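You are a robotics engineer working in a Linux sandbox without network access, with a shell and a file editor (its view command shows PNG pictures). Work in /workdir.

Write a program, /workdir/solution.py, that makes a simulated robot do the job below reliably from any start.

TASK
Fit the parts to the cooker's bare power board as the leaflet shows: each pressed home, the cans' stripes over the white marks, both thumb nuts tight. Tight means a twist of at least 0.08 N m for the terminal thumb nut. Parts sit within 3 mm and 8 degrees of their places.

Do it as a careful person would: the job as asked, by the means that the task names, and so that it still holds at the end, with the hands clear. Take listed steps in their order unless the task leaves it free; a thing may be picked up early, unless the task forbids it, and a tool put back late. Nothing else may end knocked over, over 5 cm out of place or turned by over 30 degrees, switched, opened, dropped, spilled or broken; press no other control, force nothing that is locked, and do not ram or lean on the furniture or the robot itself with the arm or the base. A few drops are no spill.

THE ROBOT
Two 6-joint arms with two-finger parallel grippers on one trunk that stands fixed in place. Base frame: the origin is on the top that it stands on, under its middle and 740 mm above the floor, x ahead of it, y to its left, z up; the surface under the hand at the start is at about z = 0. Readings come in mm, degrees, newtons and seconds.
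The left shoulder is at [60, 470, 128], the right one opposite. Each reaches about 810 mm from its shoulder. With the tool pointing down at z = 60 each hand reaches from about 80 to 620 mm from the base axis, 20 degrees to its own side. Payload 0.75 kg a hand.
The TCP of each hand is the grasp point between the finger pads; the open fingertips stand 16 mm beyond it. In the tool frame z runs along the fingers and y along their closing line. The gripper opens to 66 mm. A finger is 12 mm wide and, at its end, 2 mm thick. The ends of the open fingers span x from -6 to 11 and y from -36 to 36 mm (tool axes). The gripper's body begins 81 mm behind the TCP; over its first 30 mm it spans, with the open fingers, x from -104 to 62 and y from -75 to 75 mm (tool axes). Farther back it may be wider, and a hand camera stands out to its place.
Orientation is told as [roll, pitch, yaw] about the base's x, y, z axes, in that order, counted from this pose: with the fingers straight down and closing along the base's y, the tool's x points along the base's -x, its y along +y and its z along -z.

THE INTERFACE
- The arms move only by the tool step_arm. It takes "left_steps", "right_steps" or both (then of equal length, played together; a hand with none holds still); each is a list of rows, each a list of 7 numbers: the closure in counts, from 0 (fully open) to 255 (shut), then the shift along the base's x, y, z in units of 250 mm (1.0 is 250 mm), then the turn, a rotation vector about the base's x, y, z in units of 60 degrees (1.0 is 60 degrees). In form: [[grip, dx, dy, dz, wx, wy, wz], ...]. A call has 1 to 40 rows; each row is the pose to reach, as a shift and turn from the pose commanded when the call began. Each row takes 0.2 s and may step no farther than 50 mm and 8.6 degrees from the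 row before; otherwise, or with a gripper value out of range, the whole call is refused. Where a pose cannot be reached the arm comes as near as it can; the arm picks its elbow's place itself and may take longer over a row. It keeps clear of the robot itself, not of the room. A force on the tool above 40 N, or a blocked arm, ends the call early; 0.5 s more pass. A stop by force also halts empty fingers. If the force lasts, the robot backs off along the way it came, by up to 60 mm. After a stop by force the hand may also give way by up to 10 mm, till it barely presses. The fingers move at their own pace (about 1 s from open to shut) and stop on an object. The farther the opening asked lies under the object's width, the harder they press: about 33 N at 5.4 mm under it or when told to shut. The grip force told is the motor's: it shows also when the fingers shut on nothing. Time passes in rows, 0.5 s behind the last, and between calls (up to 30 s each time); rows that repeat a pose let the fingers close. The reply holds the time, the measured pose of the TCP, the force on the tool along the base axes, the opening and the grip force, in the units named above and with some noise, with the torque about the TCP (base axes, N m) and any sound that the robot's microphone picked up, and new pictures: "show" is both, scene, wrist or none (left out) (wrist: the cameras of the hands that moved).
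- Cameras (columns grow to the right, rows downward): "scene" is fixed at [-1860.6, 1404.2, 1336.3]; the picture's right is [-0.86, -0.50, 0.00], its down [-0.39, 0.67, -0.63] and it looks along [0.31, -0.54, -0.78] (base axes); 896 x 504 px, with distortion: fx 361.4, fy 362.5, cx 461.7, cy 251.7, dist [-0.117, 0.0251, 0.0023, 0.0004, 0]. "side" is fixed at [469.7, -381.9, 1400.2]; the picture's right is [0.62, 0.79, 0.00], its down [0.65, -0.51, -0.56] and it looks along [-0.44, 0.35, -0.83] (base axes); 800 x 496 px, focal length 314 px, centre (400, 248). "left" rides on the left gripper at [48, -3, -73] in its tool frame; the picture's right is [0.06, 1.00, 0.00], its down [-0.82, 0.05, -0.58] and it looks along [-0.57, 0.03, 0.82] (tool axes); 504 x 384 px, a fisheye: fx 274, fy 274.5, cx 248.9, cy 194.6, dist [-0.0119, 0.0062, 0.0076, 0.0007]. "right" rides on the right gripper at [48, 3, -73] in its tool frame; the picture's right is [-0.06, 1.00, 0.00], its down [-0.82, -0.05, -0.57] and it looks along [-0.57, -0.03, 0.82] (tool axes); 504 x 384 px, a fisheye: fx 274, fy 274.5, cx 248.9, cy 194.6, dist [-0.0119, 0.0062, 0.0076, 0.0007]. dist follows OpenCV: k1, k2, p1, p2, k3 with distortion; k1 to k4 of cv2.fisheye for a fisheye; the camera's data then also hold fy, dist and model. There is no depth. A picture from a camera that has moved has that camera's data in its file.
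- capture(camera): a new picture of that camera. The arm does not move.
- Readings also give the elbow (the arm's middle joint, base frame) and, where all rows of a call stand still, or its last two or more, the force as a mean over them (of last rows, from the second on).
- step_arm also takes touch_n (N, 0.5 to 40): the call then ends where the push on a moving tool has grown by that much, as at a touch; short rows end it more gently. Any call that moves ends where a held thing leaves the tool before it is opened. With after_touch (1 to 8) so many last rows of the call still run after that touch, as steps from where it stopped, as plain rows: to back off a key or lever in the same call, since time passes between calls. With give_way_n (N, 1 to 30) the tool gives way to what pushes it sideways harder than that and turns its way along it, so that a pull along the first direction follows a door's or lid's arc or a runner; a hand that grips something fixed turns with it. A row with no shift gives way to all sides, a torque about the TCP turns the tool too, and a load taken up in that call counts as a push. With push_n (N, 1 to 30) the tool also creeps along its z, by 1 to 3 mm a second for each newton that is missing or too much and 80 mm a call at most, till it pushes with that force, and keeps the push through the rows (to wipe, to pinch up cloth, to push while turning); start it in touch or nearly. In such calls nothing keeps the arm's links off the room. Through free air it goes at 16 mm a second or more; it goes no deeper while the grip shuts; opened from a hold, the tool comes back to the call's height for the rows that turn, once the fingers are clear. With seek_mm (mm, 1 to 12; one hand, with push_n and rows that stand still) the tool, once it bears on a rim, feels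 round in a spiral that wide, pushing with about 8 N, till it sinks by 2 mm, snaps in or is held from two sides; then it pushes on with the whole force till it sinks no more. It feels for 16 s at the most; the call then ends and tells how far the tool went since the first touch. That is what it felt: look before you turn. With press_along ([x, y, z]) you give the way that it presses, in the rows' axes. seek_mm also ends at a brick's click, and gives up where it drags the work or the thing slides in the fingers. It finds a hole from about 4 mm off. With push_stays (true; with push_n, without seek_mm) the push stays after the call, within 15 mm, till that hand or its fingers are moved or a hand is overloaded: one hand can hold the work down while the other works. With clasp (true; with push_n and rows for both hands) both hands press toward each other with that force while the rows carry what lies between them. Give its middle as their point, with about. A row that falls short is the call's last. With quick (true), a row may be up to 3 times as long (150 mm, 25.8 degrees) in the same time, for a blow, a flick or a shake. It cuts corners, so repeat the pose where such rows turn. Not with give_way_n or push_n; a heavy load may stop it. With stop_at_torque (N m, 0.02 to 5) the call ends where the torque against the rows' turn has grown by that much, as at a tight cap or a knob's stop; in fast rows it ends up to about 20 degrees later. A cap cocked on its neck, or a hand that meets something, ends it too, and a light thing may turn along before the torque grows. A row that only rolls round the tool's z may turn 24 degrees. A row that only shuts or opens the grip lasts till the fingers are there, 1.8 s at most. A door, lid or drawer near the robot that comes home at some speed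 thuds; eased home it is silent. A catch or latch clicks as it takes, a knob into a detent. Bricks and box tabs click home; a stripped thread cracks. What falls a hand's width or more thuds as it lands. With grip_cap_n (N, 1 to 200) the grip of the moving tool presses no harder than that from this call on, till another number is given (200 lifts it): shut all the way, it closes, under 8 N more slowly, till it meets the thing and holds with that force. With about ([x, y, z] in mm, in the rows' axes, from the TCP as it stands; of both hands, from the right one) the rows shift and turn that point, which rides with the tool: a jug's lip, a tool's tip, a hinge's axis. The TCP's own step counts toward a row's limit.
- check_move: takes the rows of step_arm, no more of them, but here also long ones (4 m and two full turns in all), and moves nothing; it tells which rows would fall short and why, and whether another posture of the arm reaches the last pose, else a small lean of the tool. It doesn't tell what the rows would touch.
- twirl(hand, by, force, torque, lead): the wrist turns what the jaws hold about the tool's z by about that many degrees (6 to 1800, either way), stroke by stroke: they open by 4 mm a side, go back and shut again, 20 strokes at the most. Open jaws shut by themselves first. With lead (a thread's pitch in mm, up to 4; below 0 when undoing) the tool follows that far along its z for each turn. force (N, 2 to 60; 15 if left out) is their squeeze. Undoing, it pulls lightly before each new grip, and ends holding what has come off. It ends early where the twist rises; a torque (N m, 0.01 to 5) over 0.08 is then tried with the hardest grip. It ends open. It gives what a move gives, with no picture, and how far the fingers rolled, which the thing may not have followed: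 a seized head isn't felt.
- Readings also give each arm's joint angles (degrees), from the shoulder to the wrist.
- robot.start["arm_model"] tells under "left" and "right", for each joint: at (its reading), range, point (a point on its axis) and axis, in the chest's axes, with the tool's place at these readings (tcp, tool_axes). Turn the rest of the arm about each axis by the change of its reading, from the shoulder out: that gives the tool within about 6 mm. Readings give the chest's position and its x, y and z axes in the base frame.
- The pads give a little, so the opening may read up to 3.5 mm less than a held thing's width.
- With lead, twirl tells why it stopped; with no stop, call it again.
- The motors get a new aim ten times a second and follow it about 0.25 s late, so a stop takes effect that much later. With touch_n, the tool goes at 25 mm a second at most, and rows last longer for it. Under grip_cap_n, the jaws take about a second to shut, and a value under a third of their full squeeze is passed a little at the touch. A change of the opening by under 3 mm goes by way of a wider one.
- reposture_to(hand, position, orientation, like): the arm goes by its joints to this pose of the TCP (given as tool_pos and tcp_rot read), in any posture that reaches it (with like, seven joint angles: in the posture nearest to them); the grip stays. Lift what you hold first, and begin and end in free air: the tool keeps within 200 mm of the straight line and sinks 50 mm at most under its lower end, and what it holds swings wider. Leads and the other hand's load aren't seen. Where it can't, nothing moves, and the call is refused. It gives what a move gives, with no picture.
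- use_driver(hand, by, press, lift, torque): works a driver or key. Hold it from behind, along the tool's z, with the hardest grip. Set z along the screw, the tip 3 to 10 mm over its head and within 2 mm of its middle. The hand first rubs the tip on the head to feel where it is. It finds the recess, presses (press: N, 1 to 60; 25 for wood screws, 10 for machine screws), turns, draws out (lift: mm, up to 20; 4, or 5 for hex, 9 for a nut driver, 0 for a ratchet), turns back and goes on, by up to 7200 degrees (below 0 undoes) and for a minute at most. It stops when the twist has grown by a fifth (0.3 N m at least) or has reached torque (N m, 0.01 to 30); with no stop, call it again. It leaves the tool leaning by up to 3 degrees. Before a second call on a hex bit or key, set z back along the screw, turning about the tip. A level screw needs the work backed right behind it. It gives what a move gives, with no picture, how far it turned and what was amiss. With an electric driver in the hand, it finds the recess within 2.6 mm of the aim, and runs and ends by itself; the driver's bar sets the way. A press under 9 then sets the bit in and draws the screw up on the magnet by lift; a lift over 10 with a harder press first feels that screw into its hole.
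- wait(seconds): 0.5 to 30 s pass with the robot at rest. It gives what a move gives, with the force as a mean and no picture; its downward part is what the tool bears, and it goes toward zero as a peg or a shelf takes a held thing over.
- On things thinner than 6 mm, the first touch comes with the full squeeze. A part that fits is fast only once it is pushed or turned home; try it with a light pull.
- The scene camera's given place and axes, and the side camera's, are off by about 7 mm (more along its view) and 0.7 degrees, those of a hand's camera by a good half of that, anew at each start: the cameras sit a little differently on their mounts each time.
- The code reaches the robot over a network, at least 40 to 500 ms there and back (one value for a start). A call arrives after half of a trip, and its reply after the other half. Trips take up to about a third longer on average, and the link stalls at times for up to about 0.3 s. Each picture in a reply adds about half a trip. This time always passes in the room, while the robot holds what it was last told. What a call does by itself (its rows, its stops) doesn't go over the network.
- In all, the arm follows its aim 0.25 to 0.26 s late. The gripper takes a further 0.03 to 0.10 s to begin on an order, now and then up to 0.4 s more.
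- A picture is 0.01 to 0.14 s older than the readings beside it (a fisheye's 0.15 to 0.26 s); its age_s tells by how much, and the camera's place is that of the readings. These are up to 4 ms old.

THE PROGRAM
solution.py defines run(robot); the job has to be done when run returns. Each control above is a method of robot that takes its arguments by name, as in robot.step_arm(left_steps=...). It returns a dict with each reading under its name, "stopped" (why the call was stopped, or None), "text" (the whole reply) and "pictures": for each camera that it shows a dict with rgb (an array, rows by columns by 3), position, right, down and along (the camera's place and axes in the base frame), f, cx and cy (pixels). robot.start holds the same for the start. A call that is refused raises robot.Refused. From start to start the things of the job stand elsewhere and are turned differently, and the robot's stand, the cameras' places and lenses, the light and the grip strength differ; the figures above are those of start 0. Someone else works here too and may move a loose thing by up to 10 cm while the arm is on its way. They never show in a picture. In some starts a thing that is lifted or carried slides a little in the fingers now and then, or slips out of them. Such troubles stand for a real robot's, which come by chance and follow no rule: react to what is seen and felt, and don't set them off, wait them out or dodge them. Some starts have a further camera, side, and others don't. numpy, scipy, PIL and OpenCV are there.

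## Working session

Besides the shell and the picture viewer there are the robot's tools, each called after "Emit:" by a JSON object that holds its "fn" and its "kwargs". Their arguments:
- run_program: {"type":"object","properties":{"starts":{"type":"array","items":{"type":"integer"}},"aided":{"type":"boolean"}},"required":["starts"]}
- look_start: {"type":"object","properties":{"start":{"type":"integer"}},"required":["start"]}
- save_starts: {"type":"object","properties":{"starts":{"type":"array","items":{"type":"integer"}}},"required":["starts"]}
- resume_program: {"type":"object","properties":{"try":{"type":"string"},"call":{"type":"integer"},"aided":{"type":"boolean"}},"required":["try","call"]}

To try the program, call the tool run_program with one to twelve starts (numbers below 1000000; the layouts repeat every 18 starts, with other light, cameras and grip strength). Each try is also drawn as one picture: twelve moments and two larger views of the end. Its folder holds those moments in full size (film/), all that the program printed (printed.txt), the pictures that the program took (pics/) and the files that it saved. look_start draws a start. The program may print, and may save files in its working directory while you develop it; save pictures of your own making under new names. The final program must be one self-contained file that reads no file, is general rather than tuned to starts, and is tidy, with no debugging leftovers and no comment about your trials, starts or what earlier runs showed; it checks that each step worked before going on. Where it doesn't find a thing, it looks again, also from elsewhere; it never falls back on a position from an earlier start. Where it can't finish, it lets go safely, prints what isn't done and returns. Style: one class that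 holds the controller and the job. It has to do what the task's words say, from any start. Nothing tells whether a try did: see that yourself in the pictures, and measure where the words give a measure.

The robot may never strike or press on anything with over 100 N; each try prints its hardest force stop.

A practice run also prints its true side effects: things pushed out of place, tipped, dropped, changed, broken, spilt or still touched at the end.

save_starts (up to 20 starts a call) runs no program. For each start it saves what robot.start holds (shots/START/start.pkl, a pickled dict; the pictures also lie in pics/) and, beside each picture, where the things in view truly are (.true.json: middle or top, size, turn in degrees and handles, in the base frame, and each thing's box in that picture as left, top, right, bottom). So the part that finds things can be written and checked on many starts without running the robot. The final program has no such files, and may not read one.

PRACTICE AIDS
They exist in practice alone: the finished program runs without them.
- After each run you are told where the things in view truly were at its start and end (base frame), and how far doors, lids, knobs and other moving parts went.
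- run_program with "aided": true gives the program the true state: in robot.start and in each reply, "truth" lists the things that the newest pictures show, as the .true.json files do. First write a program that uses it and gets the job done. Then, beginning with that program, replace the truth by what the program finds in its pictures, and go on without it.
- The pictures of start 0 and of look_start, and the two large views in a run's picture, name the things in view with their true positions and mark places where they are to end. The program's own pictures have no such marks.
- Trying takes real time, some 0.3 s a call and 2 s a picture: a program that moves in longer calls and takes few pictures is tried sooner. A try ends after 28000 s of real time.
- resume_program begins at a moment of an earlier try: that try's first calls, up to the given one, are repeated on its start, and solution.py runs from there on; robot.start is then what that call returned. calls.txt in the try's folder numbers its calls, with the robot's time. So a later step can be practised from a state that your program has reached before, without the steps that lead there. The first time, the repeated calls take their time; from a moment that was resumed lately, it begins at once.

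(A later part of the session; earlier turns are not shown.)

```bash
cd /workdir; ls; wc -l src/* dev/*.py; cat src/00_head.py src/10_geometry.py src/20_kit.py
```

```text
dev
pics
runs
shots
solution.py
src
start0
    16 src/00_head.py
   177 src/10_geometry.py
   129 src/20_kit.py
    91 src/25_hand.py
   109 src/30_board.py
   188 src/35_parts.py
   332 src/50_control.py
     6 dev/build.py
     9 dev/crops.py
    42 dev/dbg.py
    26 dev/e1.py
    41 dev/e2.py
    54 dev/e3.py
    22 dev/e4.py
    44 dev/fitk.py
  1042 dev/full.py
    33 dev/ld.py
    18 dev/m1.py
    19 dev/mont.py
    35 dev/mos.py
    16 dev/plot.py
    23 dev/pv.py
    10 dev/r_fit.py
    57 dev/sfm.py
    22 dev/t_cal.py
    11 dev/t_cal2.py
     9 dev/t_cal3.py
    12 dev/t_cal4.py
    31 dev/t_cal5.py
    15 dev/t_fit.py
    93 dev/xk.py
    29 dev/xv.py
  2761 total
"""Fits the parts to the cooker's power board, in the order of the leaflet.

Lengths are in mm and angles in degrees; a pose is a 4 x 4 matrix.  The board's
frame has x along the board's long side, y towards the heat sink and z = 0 on
the bench.  A part's frame has its origin under the middle of its body and is
parallel to the board's frame once the part is fitted.
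"""
from itertools import product
from types import SimpleNamespace as Record

import cv2
import numpy as np
from scipy import ndimage
from scipy.spatial import ConvexHull
from scipy.spatial.transform import Rotation

# ------------------------------------------------------------------ geometry

X, Y, Z = range(3)
EYE = np.eye(3)
DOWN = np.diag([-1.0, 1.0, -1.0])


def turn(axis, degrees):
    """Rotation matrices about a coordinate axis."""
    angle = np.radians(degrees)
    i, j = (axis + 1) % 3, (axis + 2) % 3
    R = np.zeros(np.shape(angle) + (3, 3))
    R[..., axis, axis] = 1
    R[..., i, i] = R[..., j, j] = np.cos(angle)
    R[..., j, i] = np.sin(angle)
    R[..., i, j] = -R[..., j, i]
    return R


def spin(vector):
    """Rotation matrices of rotation vectors."""
    return Rotation.from_rotvec(vector, degrees=True).as_matrix()


def spin_vector(R):
    return Rotation.from_matrix(R).as_rotvec(degrees=True)


def pose(R=EYE, p=(0, 0, 0)):
    T = np.zeros(np.broadcast_shapes(np.shape(R)[:-2], np.shape(p)[:-1]) + (4, 4))
    T[..., :3, :3], T[..., :3, 3], T[..., 3, 3] = R, p, 1
    return T


def shift(x=0.0, y=0.0, z=0.0):
    return pose(EYE, np.stack(np.broadcast_arrays(x, y, z), -1))


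def inverse(T):
    R = T[..., :3, :3].swapaxes(-1, -2)
    return pose(R, -(R @ T[..., :3, 3:])[..., 0])


def apply(T, points):
    """Points (n x 3) as seen from the frame that the poses T are given in."""
    return np.asarray(points) @ T[..., :3, :3].swapaxes(-1, -2) + T[..., None, :3, 3]


def norm(vectors):
    return np.linalg.norm(vectors, axis=-1)


def unit(vectors):
    return vectors / (norm(vectors)[..., None] + 1e-12)


def bearing(vectors):
    return np.degrees(np.arctan2(vectors[..., Y], vectors[..., X]))


def wrap(degrees):
    return (degrees + 180) % 360 - 180


# ---------------------------------------------------------------- kinematics

UPPER_ARM, FOREARM, HAND = np.array([59.55, 0, 300]), 300.0, 199.7
WRIST_TO_TOOL = turn(Y, 90)
JOINT_MIN = np.array([-170, -99, 7, -170, 14, -169])
JOINT_MAX = np.array([170, 65, 172, 170, 121, 169])


def links(arm, q):
    """Poses of the six links, each at its joint, and of the tool."""
    q = np.moveaxis(q * arm.sense, -1, 0)
    waist = turn(Z, q[0])
    upper = waist @ turn(Y, q[1])
    fore = upper @ turn(Y, q[2] - 90)
    rolled = fore @ turn(X, q[3])
    bent = rolled @ turn(Y, q[4])
    hand = bent @ turn(X, q[5])
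    elbow = arm.shoulder + upper @ UPPER_ARM
    wrist = elbow + fore[..., X] * FOREARM
    return [pose(waist, arm.shoulder), pose(upper, arm.shoulder), pose(fore, elbow),
            pose(rolled, wrist), pose(bent, wrist), pose(hand, wrist),
            pose(hand @ WRIST_TO_TOOL, wrist + hand[..., X] * HAND)]


def forward(arm, q):
    return links(arm, q)[-1]


def backward(arm, T):
    """Joint angles for tool poses, the elbow up and the wrist not flipped; NaN where the arm is too short."""
    wrist = T[..., :3, 3] - T[..., :3, Z] * HAND - arm.shoulder
    upper, span = norm(UPPER_ARM), norm(wrist)
    span = np.where((span > 100) & (span < upper + FOREARM - 12), span, np.nan)
    rise = np.degrees(np.arcsin(wrist[..., Z] / span))
    lift = np.degrees(np.arccos((upper ** 2 + span ** 2 - FOREARM ** 2) / (2 * upper * span)))
    dip = np.degrees(np.arccos((FOREARM ** 2 + span ** 2 - upper ** 2) / (2 * FOREARM * span))) - rise
    q0 = bearing(wrist)
    q1 = 90 - rise - lift - np.degrees(np.arctan2(UPPER_ARM[X], UPPER_ARM[Z]))
    M = (turn(Z, q0) @ turn(Y, dip)).swapaxes(-1, -2) @ T[..., :3, :3] @ WRIST_TO_TOOL.T
    q3 = np.degrees(np.arctan2(M[..., 1, 0], -M[..., 2, 0]))
    q4 = np.degrees(np.arccos(np.clip(M[..., 0, 0], -1, 1)))
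    q5 = np.degrees(np.arctan2(M[..., 0, 1], M[..., 0, 2]))
    return np.stack([q0, q1, dip + 90 - q1, q3, q4, q5], -1) * arm.sense


def within_limits(q, margin=0):
    """Whether the joints are in their ranges, and the elbow does not stick out over the bench's end."""
    overhang = -np.sin(np.radians(q[..., 0])) * np.sin(np.radians(q[..., 1])) * UPPER_ARM[Z]
    return ((q > JOINT_MIN + margin) & (q < JOINT_MAX - margin)).all(-1) & (overhang < 115 - margin)


def jacobian(arm, q, point):
    """Motion of a point of the hand (mm; rows 0 to 2) and its turn for a degree of each joint."""
    frames = links(arm, q)[:6]
    axes = np.array([T[:3, axis] for T, axis in zip(frames, (Z, Y, Y, X, Y, X))]) * arm.sense[:, None]
    levers = point - np.array([T[:3, 3] for T in frames])
    return np.vstack([np.radians(np.cross(axes, levers)).T, axes.T])


def weight_torques(arm, q):
    """Rough torques (N m) of the arm's own weight about its joints."""
    frames = links(arm, q)
    masses = ((1, 0.79, UPPER_ARM * 0.7), (2, 0.74, (186, 0, 0)), (4, 0.12, (47, 0, 0)), (5, 0.85, (105, 0, 18)))
    torques = np.zeros(np.shape(q))
    for link, mass, centre in masses:
        centre = apply(frames[link], [centre])[..., 0, :]
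        for joint, axis in enumerate((Z, Y, Y, X, Y, X)[:link + 1]):
            a, lever = frames[joint][..., :3, axis], centre - frames[joint][..., :3, 3]
            torques[..., joint] += 0.00981 * mass * (a[..., Y] * lever[..., X] - a[..., X] * lever[..., Y])
    return torques * arm.sense


# -------------------------------------------------------------------- lenses

def distortion(lens, angle):
    k, a = lens.dist, angle * angle
    return 1 + a * (k[0] + a * (k[1] + a * (k[2] + a * k[3])))


def to_pixels(lens, points):
    """Pixels of points that are given in a fisheye camera's frame."""
    radius = np.hypot(points[..., X], points[..., Y]) + 1e-9
    angle = np.arctan2(radius, points[..., Z])
    return points[..., :2] * (angle * distortion(lens, angle) / radius)[..., None] * lens.focal + lens.centre


def to_rays(lens, pixels):
    plane = (np.asarray(pixels) - lens.centre) / lens.focal
    angle = radius = norm(plane) + 1e-9
    for _ in range(5):
        angle = radius / distortion(lens, angle)
    return np.concatenate([plane * (np.sin(angle) / radius)[..., None], np.cos(angle)[..., None]], -1)


def project(view, points):
    return to_pixels(view.lens, (points - view.pose[:3, 3]) @ view.pose[:3, :3])


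def on_level(view, pixels, z):
    """Where the rays of pixels meet the level z."""
    rays = to_rays(view.lens, pixels) @ view.pose[:3, :3].T
    return view.pose[:3, 3] + rays * (z - view.pose[Z, 3]) / np.minimum(rays[..., Z:], -0.05)


def sample(image, pixels):
    """An image's values at pixels of any shape, interpolated; zero outside."""
    flat = pixels.reshape(-1, 2).astype(np.float32)
    count = len(flat)
    flat = np.concatenate([flat, np.zeros((512 - count % 512, 2), np.float32)]).reshape(-1, 512, 2)
    values = cv2.remap(image, flat, None, cv2.INTER_LINEAR)
    return values.reshape((-1,) + image.shape[2:])[:count].reshape(pixels.shape[:-1] + image.shape[2:])


# ------------------------------------------------------------------- the kit

PLANK_Z, FOAM_Z, BOARD_Z = 12.0, 21.0, 42.0
PIN = 7.0
POSTS, POST_Z, STUD_Z = [(85, 10), (85, -44)], 56.0, 64.0
FUSE_CLIPS = [(-86, -51), (-60, -51)]
STANDS = [(20, -119), (70, -119)]

# Each paint's colour in full light, its darkest and brightest shade, and the most white that it mirrors.
PAINTS = {
    'black': ((60, 56, 51), 0.2, 1.4, 170), 'navy': ((58, 62, 118), 0.25, 1.2, 130),
    'blue': ((85, 145, 230), 0.2, 1.1, 170), 'brown': ((125, 72, 48), 0.3, 1.1, 130),
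    'yellow': ((232, 190, 36), 0.3, 1.15, 130), 'brass': ((225, 165, 45), 0.2, 1.2, 110),
    'copper': ((150, 70, 28), 0.1, 1.2, 60), 'green': ((85, 170, 88), 0.25, 1.1, 70),
    'white': ((230, 222, 212), 0.35, 1.2, 0), 'metal': ((215, 203, 186), 0.12, 1.5, 60),
    'mat': ((102, 140, 112), 0.2, 1.35, 130), 'wood': ((220, 176, 124), 0.2, 1.25, 110),
    'foam': ((225, 170, 166), 0.25, 1.2, 90), 'board': ((224, 186, 100), 0.3, 1.2, 220),
    'slate': ((78, 86, 94), 0.3, 1.3, 90)}
PAINT = {name: index for index, name in enumerate(PAINTS)}


def box(size, z=0.0, y=0.0):
    return np.array(list(product((-0.5, 0.5), (-0.5, 0.5), (0, 1)))) * size + (0, y, z)


def drum(profile, axis=Z, z=0.0, angles=np.arange(0, 360, 12)):
    """Corners of a turned shape; its profile lists diameters and their places along the axis."""
    rings = [(turn(Z, angles) @ (diameter / 2, 0, along)) for diameter, along in profile]
    return np.roll(np.vstack(rings), axis - Z, axis=1) + (0, 0, z)


def solid(paint, corners):
    hull = ConvexHull(corners)
    return Record(paint=PAINT[paint], hull=hull, planes=np.unique(hull.equations.round(5), axis=0))


def cast(solids, origins, ways):
    """For each ray: how far it goes to the first solid, and that solid's normal and paint there."""
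    reach, normals, paints = np.full(len(origins), np.inf), np.zeros(origins.shape), np.zeros(len(origins), int)
    for s in solids:
        slope = ways @ s.planes[:, :3].T + 1e-9
        t = -(origins @ s.planes[:, :3].T + s.planes[:, 3]) / slope
        entering, leaving = np.where(slope < 0, t, -np.inf), np.where(slope > 0, t, np.inf).min(1)
        hit = (np.maximum(entering.max(1), 0) < leaving) & (entering.max(1) < reach)
        reach[hit], normals[hit], paints[hit] = entering[hit].max(1), s.planes[entering[hit].argmax(1), :3], s.paint
    return reach, normals, paints


def skin_of(solids, low, high, count):
    """Points all over some solids, with paints and with normals as long as the areas they stand for."""
    cells = np.maximum(np.round((high - low) * count / np.cbrt(np.prod(high - low))), 3).astype(int)
    step, pieces = (high - low) / cells, []
    for axis, sign in product((X, Y, Z), (-1, 1)):
        lines = [low[i] + step[i] * (np.arange(cells[i]) + 0.5) if i != axis else [-99.0 * sign] for i in range(3)]
        origins, way = np.array(list(product(*lines))), EYE[axis] * sign
        reach, normals, paints = cast(solids, origins, way[None])
        hit = np.isfinite(reach)
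        areas = abs(normals[hit, axis:axis + 1]) * np.prod(step) / step[axis]
        pieces.append((origins[hit] + reach[hit, None] * way, normals[hit] * areas, paints[hit]))
    points, normals, paints = map(np.concatenate, zip(*pieces))
    return Record(points=np.float32(points), normals=np.float32(normals), paints=paints)


def outline_of(solids, wires, spacing):
    """Short strokes along the edges of some solids and along thin wires."""
    edges = [(a, b, np.zeros((2, 3))) for a, b in np.reshape(wires, (-1, 2, 3))]
    for hull in (s.hull for s in solids):
        for face, corner in product(range(len(hull.simplices)), range(3)):
            normals = hull.equations[[face, hull.neighbors[face, corner]], :3]
            if face < hull.neighbors[face, corner] and normals[0] @ normals[1] < 0.999:
                edges.append((*hull.points[np.delete(hull.simplices[face], corner)], normals))
    strokes = []
    for a, b, normals in edges:
        count = int(np.ceil(norm(b - a) / (spacing if norm(b - a) > PIN else 1.5)))
        strokes += [(a + (b - a) * (i + 0.5) / count, (b - a) / count, normals) for i in range(count)]
    points, ways, normals = map(np.array, zip(*strokes))
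    return Record(points=points, ways=ways, normals=normals, wire=~normals.any((1, 2)),
                  sharp=(normals[:, 0] * normals[:, 1]).sum(1) < 0.6)


def kind_of(name, places, solids, pins=(), across=(X, Y), either_way=True, ribs=(), seat=BOARD_Z):
    """A kind of part.  It is gripped across the given axes, or across any diameter if there are none."""
    solids = [solid(*each) for each in solids]
    corners = np.vstack([s.hull.points for s in solids])
    low, high = corners.min(0), corners.max(0)
    wires = [((x, y, -0.8), (x, y, 0.8 - PIN)) for x, y in pins] + list(ribs)
    return Record(name=name, places=places, seat=seat, solids=solids, pins=list(pins), across=across,
                  either_way=either_way, size=high - low, middle=(low + high) / 2, radius=norm(high - low) / 2,
                  low=low - (0, 0, PIN * bool(pins)), high=high, outline=outline_of(solids, wires, norm(high - low) / 16),
                  skins=[skin_of(solids, low, high, count) for count in (6, 16)])


def row(*xs, y=0.0):
    return [(x, y) for x in xs]


def can(paint, diameter, height):
    stripe = drum([(diameter + 0.1, 0), (diameter + 0.1, height + 0.05)], angles=np.arange(144, 217, 12))
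    return [(paint, drum([(diameter, 0), (diameter, height)])), ('white', stripe),
            ('metal', drum([(0.7 * diameter, height - 2), (0.7 * diameter, height + 0.05)]))]


KINDS = {kind.name: kind for kind in (
    kind_of('rectifier', [(48, 29.2)], [('black', box((30, 5, 22)))], row(-12, -4, 4, 12)),
    kind_of('transistor', [(8, 29.2)], [('black', box((16, 5, 22)))], row(-5.4, 0, 5.4)),
    kind_of('heat sink', [(30, 47)], [('metal', box((76, 3, 24), y=-13.5)), ('metal', box((76, 19, 24), y=5.5)),
                                      ('metal', box((76, 30, 3)))], row(-30, 22, y=5),
            ribs=[((-36, y, 24.1), (36, y, 24.1)) for y in (-3.3, 1.1, 5.5, 9.9)], across=(Y,), either_way=False),
    kind_of('clip', [(48, 31), (8, 31)], [('metal', box((13, 12, 15)))], across=(X,), seat=52.5),
    kind_of('nut', POSTS, [('brass', drum([(16, 3), (16, 11)])), ('brass', drum([(10, 0), (10, 4)])),
                           ('copper', drum([(5, 4), (5, 11.05)]))], across=(), seat=POST_Z),
    kind_of('varistor', [(-28, -52)], [('blue', drum([(15, -2.7), (16, -1.5), (16, 1.5), (15, 2.7)], Y, 10)),
                                       ('blue', box((10, 4, 4)))], row(-3.75, 3.75)),
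    kind_of('fuse', [(-73, -51)], [('white', drum([(5.8, -10), (5.8, 10)], X, 3.2))]
            + [('metal', drum([(6.4, x), (6.4, x + 6)], X, 3.2)) for x in (-16, 10)], across=(Y,), seat=49),
    kind_of('transformer', [(6, -14)], [('black', box((19, 16, 3))), ('black', box((19, 6, 15), 2)),
                                        ('green', box((10, 15, 10), 4))], row(-6, 6, y=-5) + row(-6, 6, y=5)),
    kind_of('buzzer', [(43, -12)], [('black', drum([(14, 0), (14, 10)]))], row(-3.8, 3.8), across=()),
    kind_of('blue can', [(8, -50), (41, -50)], can('navy', 12.5, 20), row(-2.5, 2.5), across=(), either_way=False),
    kind_of('brown can', [(-32, -20)], can('brown', 16, 25), row(-3.75, 3.75), across=(), either_way=False),
    kind_of('yellow box', [(-78, -18)], [('yellow', box((31, 13, 22)))], row(-13.5, 13.5)),
    kind_of('blue box', [(-45, 14)], [('blue', box((36, 14, 25)))], row(-15, 15)),
    kind_of('black box', [(-45, 50)], [('black', box((36, 17, 27)))], row(-15, 15)),
    kind_of('choke', [(-87, 32)], [('black', box((14, 26, 3))),
                                   ('copper', drum([(20 + 12 * np.cos(a), 6 * np.sin(a)) for a in np.linspace(-1.5, 1.5, 7)],
                                                   X, 18.5, np.arange(0, 360, 15)))], [(0, -9), (0, 9)]),
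)}
```

```bash
cd /workdir; cat src/25_hand.py src/30_board.py src/35_parts.py
```

```text
# ------------------------------------------------- the hand and its obstacles

# Cross-sections of a finger in the tool's frame: z, x from and to, and y from and to, counted from its pad.
FINGER = np.array([(16, -1.5, 8.5, 0, 1.5), (11, -4, 10, 0, 4), (5, -7, 11.5, 0.5, 7.5), (-2, -10.5, 13, 1, 11),
                   (-10, -14, 16, 2, 15), (-20, -18, 19, 3, 20), (-32, -22, 23, 4, 24), (-45, -27, 30, 5, 26),
                   (-58, -25, 25, 5, 26), (-75, -24, 24, 3, 28)])
PAD = np.array([3.5, 0, 12.5])
# The hand's body as boxes, each from its lowest to its highest corner.
HAND_BODY = [((-38, -75, -115), (35, 75, -78)), ((-104, -28, -160), (-38, 28, -90)),
             ((32, -18, -100), (62, 18, -66)), ((-35, -35, -230), (35, 35, -115))]
FAR = 30.0


def box_points(low, high, spacing):
    """Points all over the surface of a box."""
    axes = [np.linspace(a, b, int(np.ceil((b - a) / spacing)) + 1) for a, b in zip(low, high)]
    points = np.array(list(product(*axes)))
    return points[((points == low) | (points == high)).any(1)]


BODY_POINTS = np.vstack([box_points(low, high, 26) for low, high in HAND_BODY])


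def finger_points(opening):
    """Points on the fingers, by finger and cross-section."""
    return np.array([[[(x, side * (opening / 2 + y), z) for x in np.linspace(x0, x1, 4) for y in ys]
                      for z, x0, x1, *ys in FINGER] for side in (-1, 1)])


def hand_shape(opening, load=()):
    """Points on the hand and on what it holds, with the room that each point needs."""
    points = np.vstack([BODY_POINTS, finger_points(opening).reshape(-1, 3), np.reshape(load, (-1, 3))])
    return Record(points=points, room=np.clip(-points[:, Z] / 20, 0, 4))


def free_pixels(view, opening):
    """Which pixels of a hand's picture are not hidden by its own fingers."""
    free = np.zeros(view.rgb.shape[:2], np.uint8)
    cv2.circle(free, view.lens.centre.astype(int).tolist(), 292, 1, -1)
    for finger in to_pixels(view.lens, apply(inverse(view.mount), finger_points(opening))):
        for pair in zip(finger, finger[1:]):
            cv2.fillConvexPoly(free, cv2.convexHull(np.vstack(pair).round().astype(np.int32)), 0)
    return cv2.erode(free, np.ones((7, 7)), borderValue=0) > 0


def block(frame, low, high):
    """An obstacle: a box between two corners in a frame."""
    corners = apply(frame, list(product(*zip(low, high))))
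    return Record(into=inverse(frame @ pose(EYE, np.add(low, high) / 2)), half=np.subtract(high, low) / 2,
                  low=corners.min(0), high=corners.max(0))


def box_distance(offsets, half):
    outside = abs(offsets) - half
    return norm(np.maximum(outside, 0)) + np.minimum(outside.max(-1), 0)


def distances(points, blocks):
    """From each point to the nearest obstacle, up to FAR; negative inside one."""
    flat = points.reshape(-1, 3)
    order = np.argsort(flat[:, Z])
    x, y, z = flat[order].T.copy()
    nearest = np.full(len(flat), FAR)
    for b in blocks:
        end = np.searchsorted(z, b.high[Z] + FAR)
        near = order[:end][(x[:end] > b.low[X] - FAR) & (x[:end] < b.high[X] + FAR)
                           & (y[:end] > b.low[Y] - FAR) & (y[:end] < b.high[Y] + FAR)]
        nearest[near] = np.minimum(nearest[near], box_distance(apply(b.into, flat[near]), b.half))
    return nearest.reshape(points.shape[:-1])


def clearance(tools, shape, blocks):
    """The room that the hand has at each of some tool poses."""
    return (distances(apply(tools, shape.points), blocks) - shape.room).min(-1)


def plank_blocks(plank):
    blocks = [block(plank, (-300, -145, -20), (300, 135, PLANK_Z))]
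    blocks += [block(plank, (x - 61, -110, 0), (x + 61, 110, FOAM_Z)) for x in (-207.5, 207.5)]
    blocks += [block(plank, (x - 10, -123, 0), (x + 10, -115, 32)) for x in (20, 70)]
    return blocks + [block(plank, (x - 3, -126, 0), (x + 3, -114, 26)) for x in (-63, -37)]


def board_blocks(board):
    blocks = [block(board, (-118, -83, 0), (118, 83, 18)), block(board, (-105, -70, 0), (105, 70, BOARD_Z))]
    blocks += [block(board, (x - 5, y - 7, 0), (x + 5, y + 7, 45)) for x in (-106, 106) for y in (-63, 63)]
    blocks += [block(board, (x - 6, y - 6, 0), (x + 6, y + 6, POST_Z)) for x, y in POSTS]
    blocks += [block(board, (x - 2, y - 2, 0), (x + 2, y + 2, STUD_Z)) for x, y in POSTS]
    return blocks + [block(board, (x - 3, y - 5, 0), (x + 3, y + 5, 56)) for x, y in FUSE_CLIPS]


# --------------------------------------------------------- finding the board

PRINT_HALF, PRINT_GRID = np.array([110, 75]), 0.5
LANDMARKS = np.array([(x + dx, y + dy, BOARD_Z) for kind in KINDS.values() if kind.pins
                      for x, y in kind.places for dx, dy in (kind.pins[0], kind.pins[-1])])


def blur(image, sigma):
    return cv2.GaussianBlur(np.float32(image), (0, 0), sigma)


def grid(half, step, z=0.0):
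    """Points of a level rectangle around the origin; its rows run along x."""
    x, y = np.meshgrid(*(np.arange(-h, h + step / 2, step) for h in half))
    return np.stack([x, y, np.full(x.shape, z)], -1)


def board_print():
    """The dark outlines and holes that are printed on the bare board."""
    points = grid(PRINT_HALF, PRINT_GRID)[..., :2]
    ink = np.zeros(points.shape[:2])
    for kind in KINDS.values():
        for place in kind.places * bool(kind.pins):
            offset, half = points - place, np.minimum(kind.size[:2], (99, 30)) / 2 + 0.85
            line = (abs(offset) - half).max(-1) if kind.across else norm(offset) - half[X]
            ink += np.exp(-line ** 2 / 0.5) * ('can' not in kind.name or abs(bearing(offset)) < 130)
            ink += sum(2 * np.exp(-norm(offset - pin) ** 2 / 0.8) for pin in kind.pins)
    return blur(ink, 1)


PRINT = board_print()


def ink_seen(view, points):
    """How much darker than their surroundings points look, and whether they are in sight."""
    green = view.rgb[..., 1]
    ink = np.clip(1 - green / (cv2.medianBlur(green, 11) + 1.0), 0, 0.3)
    seen = sample(np.float32(np.dstack([ink * view.free, view.free])), project(view, points))
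    return seen[..., 0], seen[..., 1]


def board_guesses(view, board, reach, swing):
    """Poses within reach and swing of the given one at which the board's print may lie."""
    def strokes(image):
        image = blur(image, 1) - blur(image, 3)
        return image / np.sqrt(blur(image ** 2, 8) + 0.1 * np.mean(image ** 2) + 1e-9)

    plan, _ = ink_seen(view, apply(board, grid(PRINT_HALF + reach, 2 * PRINT_GRID, BOARD_Z)))
    plan, wanted = strokes(blur(plan, 1)), strokes(blur(PRINT, 2)[::2, ::2])
    middle, guesses = PRINT_HALF + reach, []
    for yaw, scale in product(np.arange(-swing, swing + 1, 2.0), (0.88, 0.92, 0.96, 1, 1.04, 1.08, 1.13)):
        warped = cv2.warpAffine(plan, cv2.getRotationMatrix2D(middle.tolist(), yaw, scale), plan.shape[::-1])
        _, score, _, corner = cv2.minMaxLoc(cv2.matchTemplate(warped, wanted, cv2.TM_CCORR))
        T = board @ pose(turn(Z, yaw)) @ shift(*(np.array(corner) - reach) / scale, BOARD_Z)
        T[:3, 3] += (T[:3, 3] - view.pose[:3, 3]) * (scale - 1)
        guesses.append((score, T @ shift(z=-BOARD_Z)))
    return [T for _, T in sorted(guesses, key=lambda guess: -guess[0])[:3]]


def match_print(view, board, reach):
    """The landmarks whose surroundings are found within reach of their place, and their pixels."""
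    plan, seen = ink_seen(view, apply(board, grid(PRINT_HALF + reach, PRINT_GRID, BOARD_Z)))
    plan, margin, size = blur(plan, 1), int(reach / PRINT_GRID), 45
    marks, spots = [], []
    for mark in LANDMARKS:
        col, line = np.round((mark[:2] + PRINT_HALF) / PRINT_GRID).astype(int) - size // 2
        window = np.s_[line:line + size + 2 * margin, col:col + size + 2 * margin]
        if seen[window][margin:-margin, margin:-margin].mean() < 0.9:
            continue
        fit = cv2.matchTemplate(plan[window], PRINT[line:line + size, col:col + size], cv2.TM_CCOEFF_NORMED)
        _, best, _, (c, r) = cv2.minMaxLoc(fit)
        if best > 0.35 and 0 < min(c, r) and max(c, r) < 2 * margin:
            peak = [c + summit(*fit[r, c - 1:c + 2]) - margin, r + summit(*fit[r - 1:r + 2, c]) - margin, 0]
            marks.append(mark)
            spots.append(mark + np.array(peak) * PRINT_GRID)
    return np.reshape(marks, (-1, 3)), project(view, apply(board, np.reshape(spots, (-1, 3))))


def summit(before, at, after):
    """Offset of the top of a parabola through three values."""
    return (after - before) / (2 * np.maximum(2 * at - before - after, 1e-9))


def find_landmarks(view, board, reaches):
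    """The landmarks in a picture that agree on one pose of the board, and their pixels."""
    for reach in reaches:
        marks, pixels = match_print(view, board, reach)
        if len(marks) < 6:
            break

        def misfit(x):
            return np.r_[(project(view, apply(board @ pose(spin(x[3:]), x[:3]), marks)) - pixels).ravel(), x / 30]
        x = least_squares(misfit, np.zeros(6), 8, 0.5)
        board = board @ pose(spin(x[3:]), x[:3])
        agree = norm(project(view, apply(board, marks)) - pixels) < 0.6
        marks, pixels = marks[agree], pixels[agree]
    return marks, pixels, board


def least_squares(misfit, x, rounds, soft=2.0):
    """Gauss-Newton steps, in which misfits beyond soft count for less."""
    for _ in range(rounds):
        r = misfit(x)
        J = np.array([misfit(x + step) - r for step in np.eye(len(x)) * 0.01]).T / 0.01
        weighted = J.T / np.sqrt(1 + (r / soft) ** 2)
        x = x - np.linalg.solve(weighted @ J, weighted @ r)
    return x


# --------------------------------------------------------- finding the parts

MAT_COLOUR = np.array([120, 150, 123])
ANYTHING = tuple(PAINTS)
SHADES = 40
SHADE_OF = np.round((np.sqrt(np.arange(256) + 20) - 20 ** 0.5) / (275 ** 0.5 - 20 ** 0.5) * (SHADES - 1)).astype(int)
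ATTITUDES = Rotation.random(700, random_state=0).as_matrix()
QUARTER_TURNS = Rotation.create_group('O').as_matrix()
ROLLS = np.vstack([turn(X, flip) @ turn(Z, np.arange(0, 360, 15)) for flip in (0, 180)])


def palette(gain):
    """For each colour, the log-likelihood of each paint, in a camera with this gain."""
    random, count, tables = np.random.default_rng(0), 30000, []
    for colour, darkest, brightest, gloss in PAINTS.values():
        shade = random.uniform(darkest, brightest, (count, 1))
        tint = np.exp(random.normal(0, 1, (count, 3)) * (0.015 + 0.05 * np.maximum(1 - shade, 0)))
        rgb = np.hypot(colour * shade * tint, gloss * random.random((count, 1)) ** 2.5) * gain
        counts, _ = np.histogramdd(SHADE_OF[np.minimum(rgb, 255).astype(int)], [np.arange(SHADES + 1)] * 3)
        tables.append(np.log(ndimage.gaussian_filter(counts / count, 0.7, mode='nearest') + 3e-6))
    return np.float32(np.stack(tables, -1))


def prop(frame, low, high, *paints):
    """A box of the scenery, and the paints that it may show."""
    return Record(points=apply(frame, box_points(low, high, 100)), paints=paints)


def on_patch(patch, points):
    seen = points @ patch.matrix[:, :3].T + patch.matrix[:, 3]
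    return seen[..., :2] / seen[..., 2:]


def draw_hull(canvas, patch, points, value):
    pixels = on_patch(patch, points[(points - patch.eye) @ patch.axes[:, Z] > 15])
    if len(pixels) > 2:
        cv2.fillConvexPoly(canvas, cv2.convexHull(np.int32(pixels.round())), value)


def patch_of(view, centre, reach, scenery, coarseness=1.0):
    """A flat picture of the surroundings of a point, and how much each paint stands out from the scenery in it."""
    eye = view.pose[:3, 3]
    along = unit(centre - eye)
    right = unit(np.cross(view.pose[:3, Y], along))
    patch = Record(eye=eye, axes=np.c_[right, np.cross(along, right), along], distance=norm(centre - eye))
    focal = view.lens.focal[0] / coarseness
    patch.step = patch.distance / focal
    half = int(reach / patch.step)
    patch.matrix = np.array([[focal, 0, half], [0, focal, half], [0, 0, 1]]) @ inverse(pose(patch.axes, eye))[:3]
    pixels = project(view, apply(pose(patch.axes, centre), grid((half, half), 1) * patch.step))
    shades, patch.free = SHADE_OF[sample(view.rgb, pixels)], sample(view.free, pixels)
    patch.free[[0, -1]] = patch.free[:, [0, -1]] = 0
    patch.image = blur(shades, 0.6)
    expected = np.full(patch.free.shape, -1, np.int32)
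    for thing in scenery:
        draw_hull(expected, patch, thing.points, sum(1 << PAINT[name] for name in thing.paints))
    patch.free &= cv2.erode(np.uint8(expected != 0), np.ones((5, 5)))
    likely = view.palette[shades[..., 0], shades[..., 1], shades[..., 2]].transpose(2, 0, 1)
    slack = np.ones((2 * int(1.5 / patch.step + 1) + 1,) * 2)
    possible = np.array([cv2.dilate(np.uint8(expected >> paint & 1), slack) for paint in PAINT.values()])
    evidence = np.clip((likely - np.where(possible, likely, -99).max(0) - 0.15) / 3, -1, 1)
    evidence[PAINT['metal']] = np.maximum(evidence[PAINT['metal']], -0.3)
    patch.evidence = evidence * patch.free
    return patch


def cover(patches, skin, poses):
    """For each pose, the area (mm2) in which a part so posed explains the colours better than the scenery does."""
    total = 0
    for patch in patches:
        M, eyes = np.float32(patch.matrix @ poses), np.float32(apply(inverse(poses), [patch.eye])[:, 0])
        u, v, depth = (M[..., :3] @ skin.points.T + M[..., 3:]).swapaxes(0, 1)
        u, v = (np.clip(w / depth + 0.5, 0, len(patch.free) - 1).astype(np.int32) for w in (u, v))
        facing = np.maximum(eyes @ skin.normals.T - (skin.points * skin.normals).sum(1), 0)
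        total += (facing / (depth * depth * depth) * patch.evidence[skin.paints, v, u]).sum(1) * patch.distance ** 2
    return total / len(patches)


def centred(kind, R, middle):
    return pose(R, middle - R @ kind.middle)


def middle_of(kind, T):
    return apply(T, [kind.middle])[..., 0, :]


def rough_poses(patches, kind, middle, count):
    """Unlike poses near a point that explain the colours well, the best first, and their scores."""
    random = np.random.default_rng(0)

    def improve(poses, strides):
        for stride in strides:
            noise = random.normal(0, stride, (len(poses), 14, 6)) * (np.arange(14) > 0)[:, None]
            R = spin(noise[..., 3:].reshape(-1, 3) * 70 / kind.radius).reshape(-1, 14, 3, 3) @ poses[:, None, :3, :3]
            trials = centred(kind, R, middle_of(kind, poses)[:, None] + noise[..., :3])
            scores = cover(patches, kind.skins[0], trials.reshape(-1, 4, 4)).reshape(-1, 14)
            poses = trials[range(len(poses)), scores.argmax(1)]
        order = np.argsort(-scores.max(1))
        return poses[order], scores.max(1)[order]

    for wanted, strides in ((4, (4, 4, 3, 2, 1.5)), (count, (2, 2, 1.5, 1.2, 1, 0.7, 0.5))):
        poses, chosen = centred(kind, ATTITUDES[:60 * wanted], middle), []
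        scores = cover(patches, kind.skins[0], poses)
        for _ in range(wanted):
            chosen.append(poses[scores.argmax()])
            scores[(poses[:, :3, :3] * chosen[-1][:3, :3]).sum((1, 2)) > 2.6] = -np.inf
        poses, scores = improve(np.array(chosen), strides)
        middle = middle_of(kind, poses[0])
    return poses, scores


def strokes_seen(patch, kind, T):
    """Which strokes of a part's outline show in a patch."""
    outline = kind.outline
    sight = unit(apply(inverse(T), [patch.eye]) - outline.points)
    a, b = (outline.normals * sight[:, None]).sum(2).T
    seen = (a * b < 0) | outline.sharp & (np.maximum(a, b) >= 0)
    origins = outline.points + 0.15 * unit(outline.normals.sum(1))
    seen[seen] = np.isinf(cast(kind.solids, origins[seen], sight[seen])[0])
    return np.flatnonzero(seen)


def trace(patch, kind, T, seen, reach):
    """Looks within reach (mm) to both sides of each stroke for its edge or wire."""
    points, wire = apply(T, kind.outline.points[seen]), kind.outline.wire[seen]
    pixels = on_patch(patch, points)
    ways = on_patch(patch, points + kind.outline.ways[seen] @ T[:3, :3].T) - pixels
    across = unit(ways)[:, ::-1] * (1, -1)
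    steps = np.arange(-int(3 * reach / patch.step) - 6, int(3 * reach / patch.step) + 7) / 2
    profile = sample(patch.image, pixels[:, None] + across[:, None] * steps[:, None])
    before, after = profile[:, 5:-5] - profile[:, :-10], profile[:, 5:-5] - profile[:, 10:]
    strength = np.where(wire[:, None], np.maximum(norm(before + after) - norm(before - after), 0) / 2,
                        norm(profile[:, 7:-3] - profile[:, 3:-7]))
    offsets = steps[6:-6] * patch.step
    peak = (strength[:, 1:-1] >= strength[:, :-2]) & (strength[:, 1:-1] >= strength[:, 2:])
    merit = peak * (1 - 1 / (1 + (strength[:, 1:-1] / 3) ** 2)) * np.exp(-(offsets / reach) ** 2)
    index, best = np.arange(len(seen)), merit.argmax(1)
    nudge = np.clip(summit(*(strength[index, best + i] for i in range(3))), -0.5, 0.5)
    return Record(points=points, offsets=offsets[best] + nudge * patch.step / 2, merit=merit[index, best],
                  across=across @ patch.axes[:, :2].T, pin=wire & (kind.outline.points[seen, Z] < 0),
                  lengths=norm(ways) * patch.step * sample(patch.free, pixels))


def refine(patches, kind, T, reaches=(2.5, 2.5, 1.5, 1.5, 0.8, 0.8), spread=(30,) * 3 + (90,) * 3, axes=EYE):
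    """Moves a pose until the outline lies on the edges; spread tells how far it may be off, along and about axes."""
    moved = np.zeros(6)
    prior = np.kron(np.eye(2), axes) / np.square(spread) @ np.kron(np.eye(2), axes.T)
    for index, reach in enumerate(reaches):
        if index % 2 == 0:
            seen = [strokes_seen(patch, kind, T) for patch in patches]
        middle, A, b = middle_of(kind, T), prior + np.diag([1, 1, 1, 0.02, 0.02, 0.02]), -prior @ moved
        for patch, strokes in zip(patches, seen):
            found = trace(patch, kind, T, strokes, reach)
            J = np.c_[found.across, np.radians(np.cross(found.points - middle, found.across))]
            weighted = J.T * found.lengths * found.merit
            A, b = A + weighted @ J, b + weighted @ found.offsets
        step = np.linalg.solve(A, b)
        T, moved = centred(kind, spin(step[3:]) @ T[:3, :3], middle + step[:3]), moved + step
    return T


def likeness(patches, kind, T):
    """How well a pose explains the colours, the edges and the pins: each as a length (mm) that speaks for it."""
    found = [trace(patch, kind, T, strokes_seen(patch, kind, T), 0.8) for patch in patches]
    lengths, merit, pin = (np.concatenate([getattr(f, name) for f in found]) for name in ('lengths', 'merit', 'pin'))
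    return np.array([cover(patches, kind.skins[1], T[None])[0] / 2, lengths * ~pin @ (merit - 0.3) / len(patches),
                     3 * lengths * pin @ (merit - 0.15) / len(patches)])


def best_pose(patches, kind, starts):
    """The pose that fits best, sought from some starts and from their turned twins, and its score."""
    def ranked(poses):
        return sorted(((T, likeness(patches, kind, T).sum()) for T in poses), key=lambda fit: -fit[1])

    fits = ranked(refine(patches, kind, T) for T in starts)
    for _ in range(2):
        T, score = fits[0]
        twins = centred(kind, T[:3, :3] @ (QUARTER_TURNS if kind.across else ROLLS), middle_of(kind, T))
        if kind.across:
            twins = twins[np.argsort(-cover(patches, kind.skins[1], twins))[:8]]
        else:
            twins = [twin for twin, _ in ranked(twins)[:4]]
        fits = sorted(fits + ranked(refine(patches, kind, twin) for twin in twins), key=lambda fit: -fit[1])
        if fits[0][1] < score + 3:
            break
    return fits[0]
```

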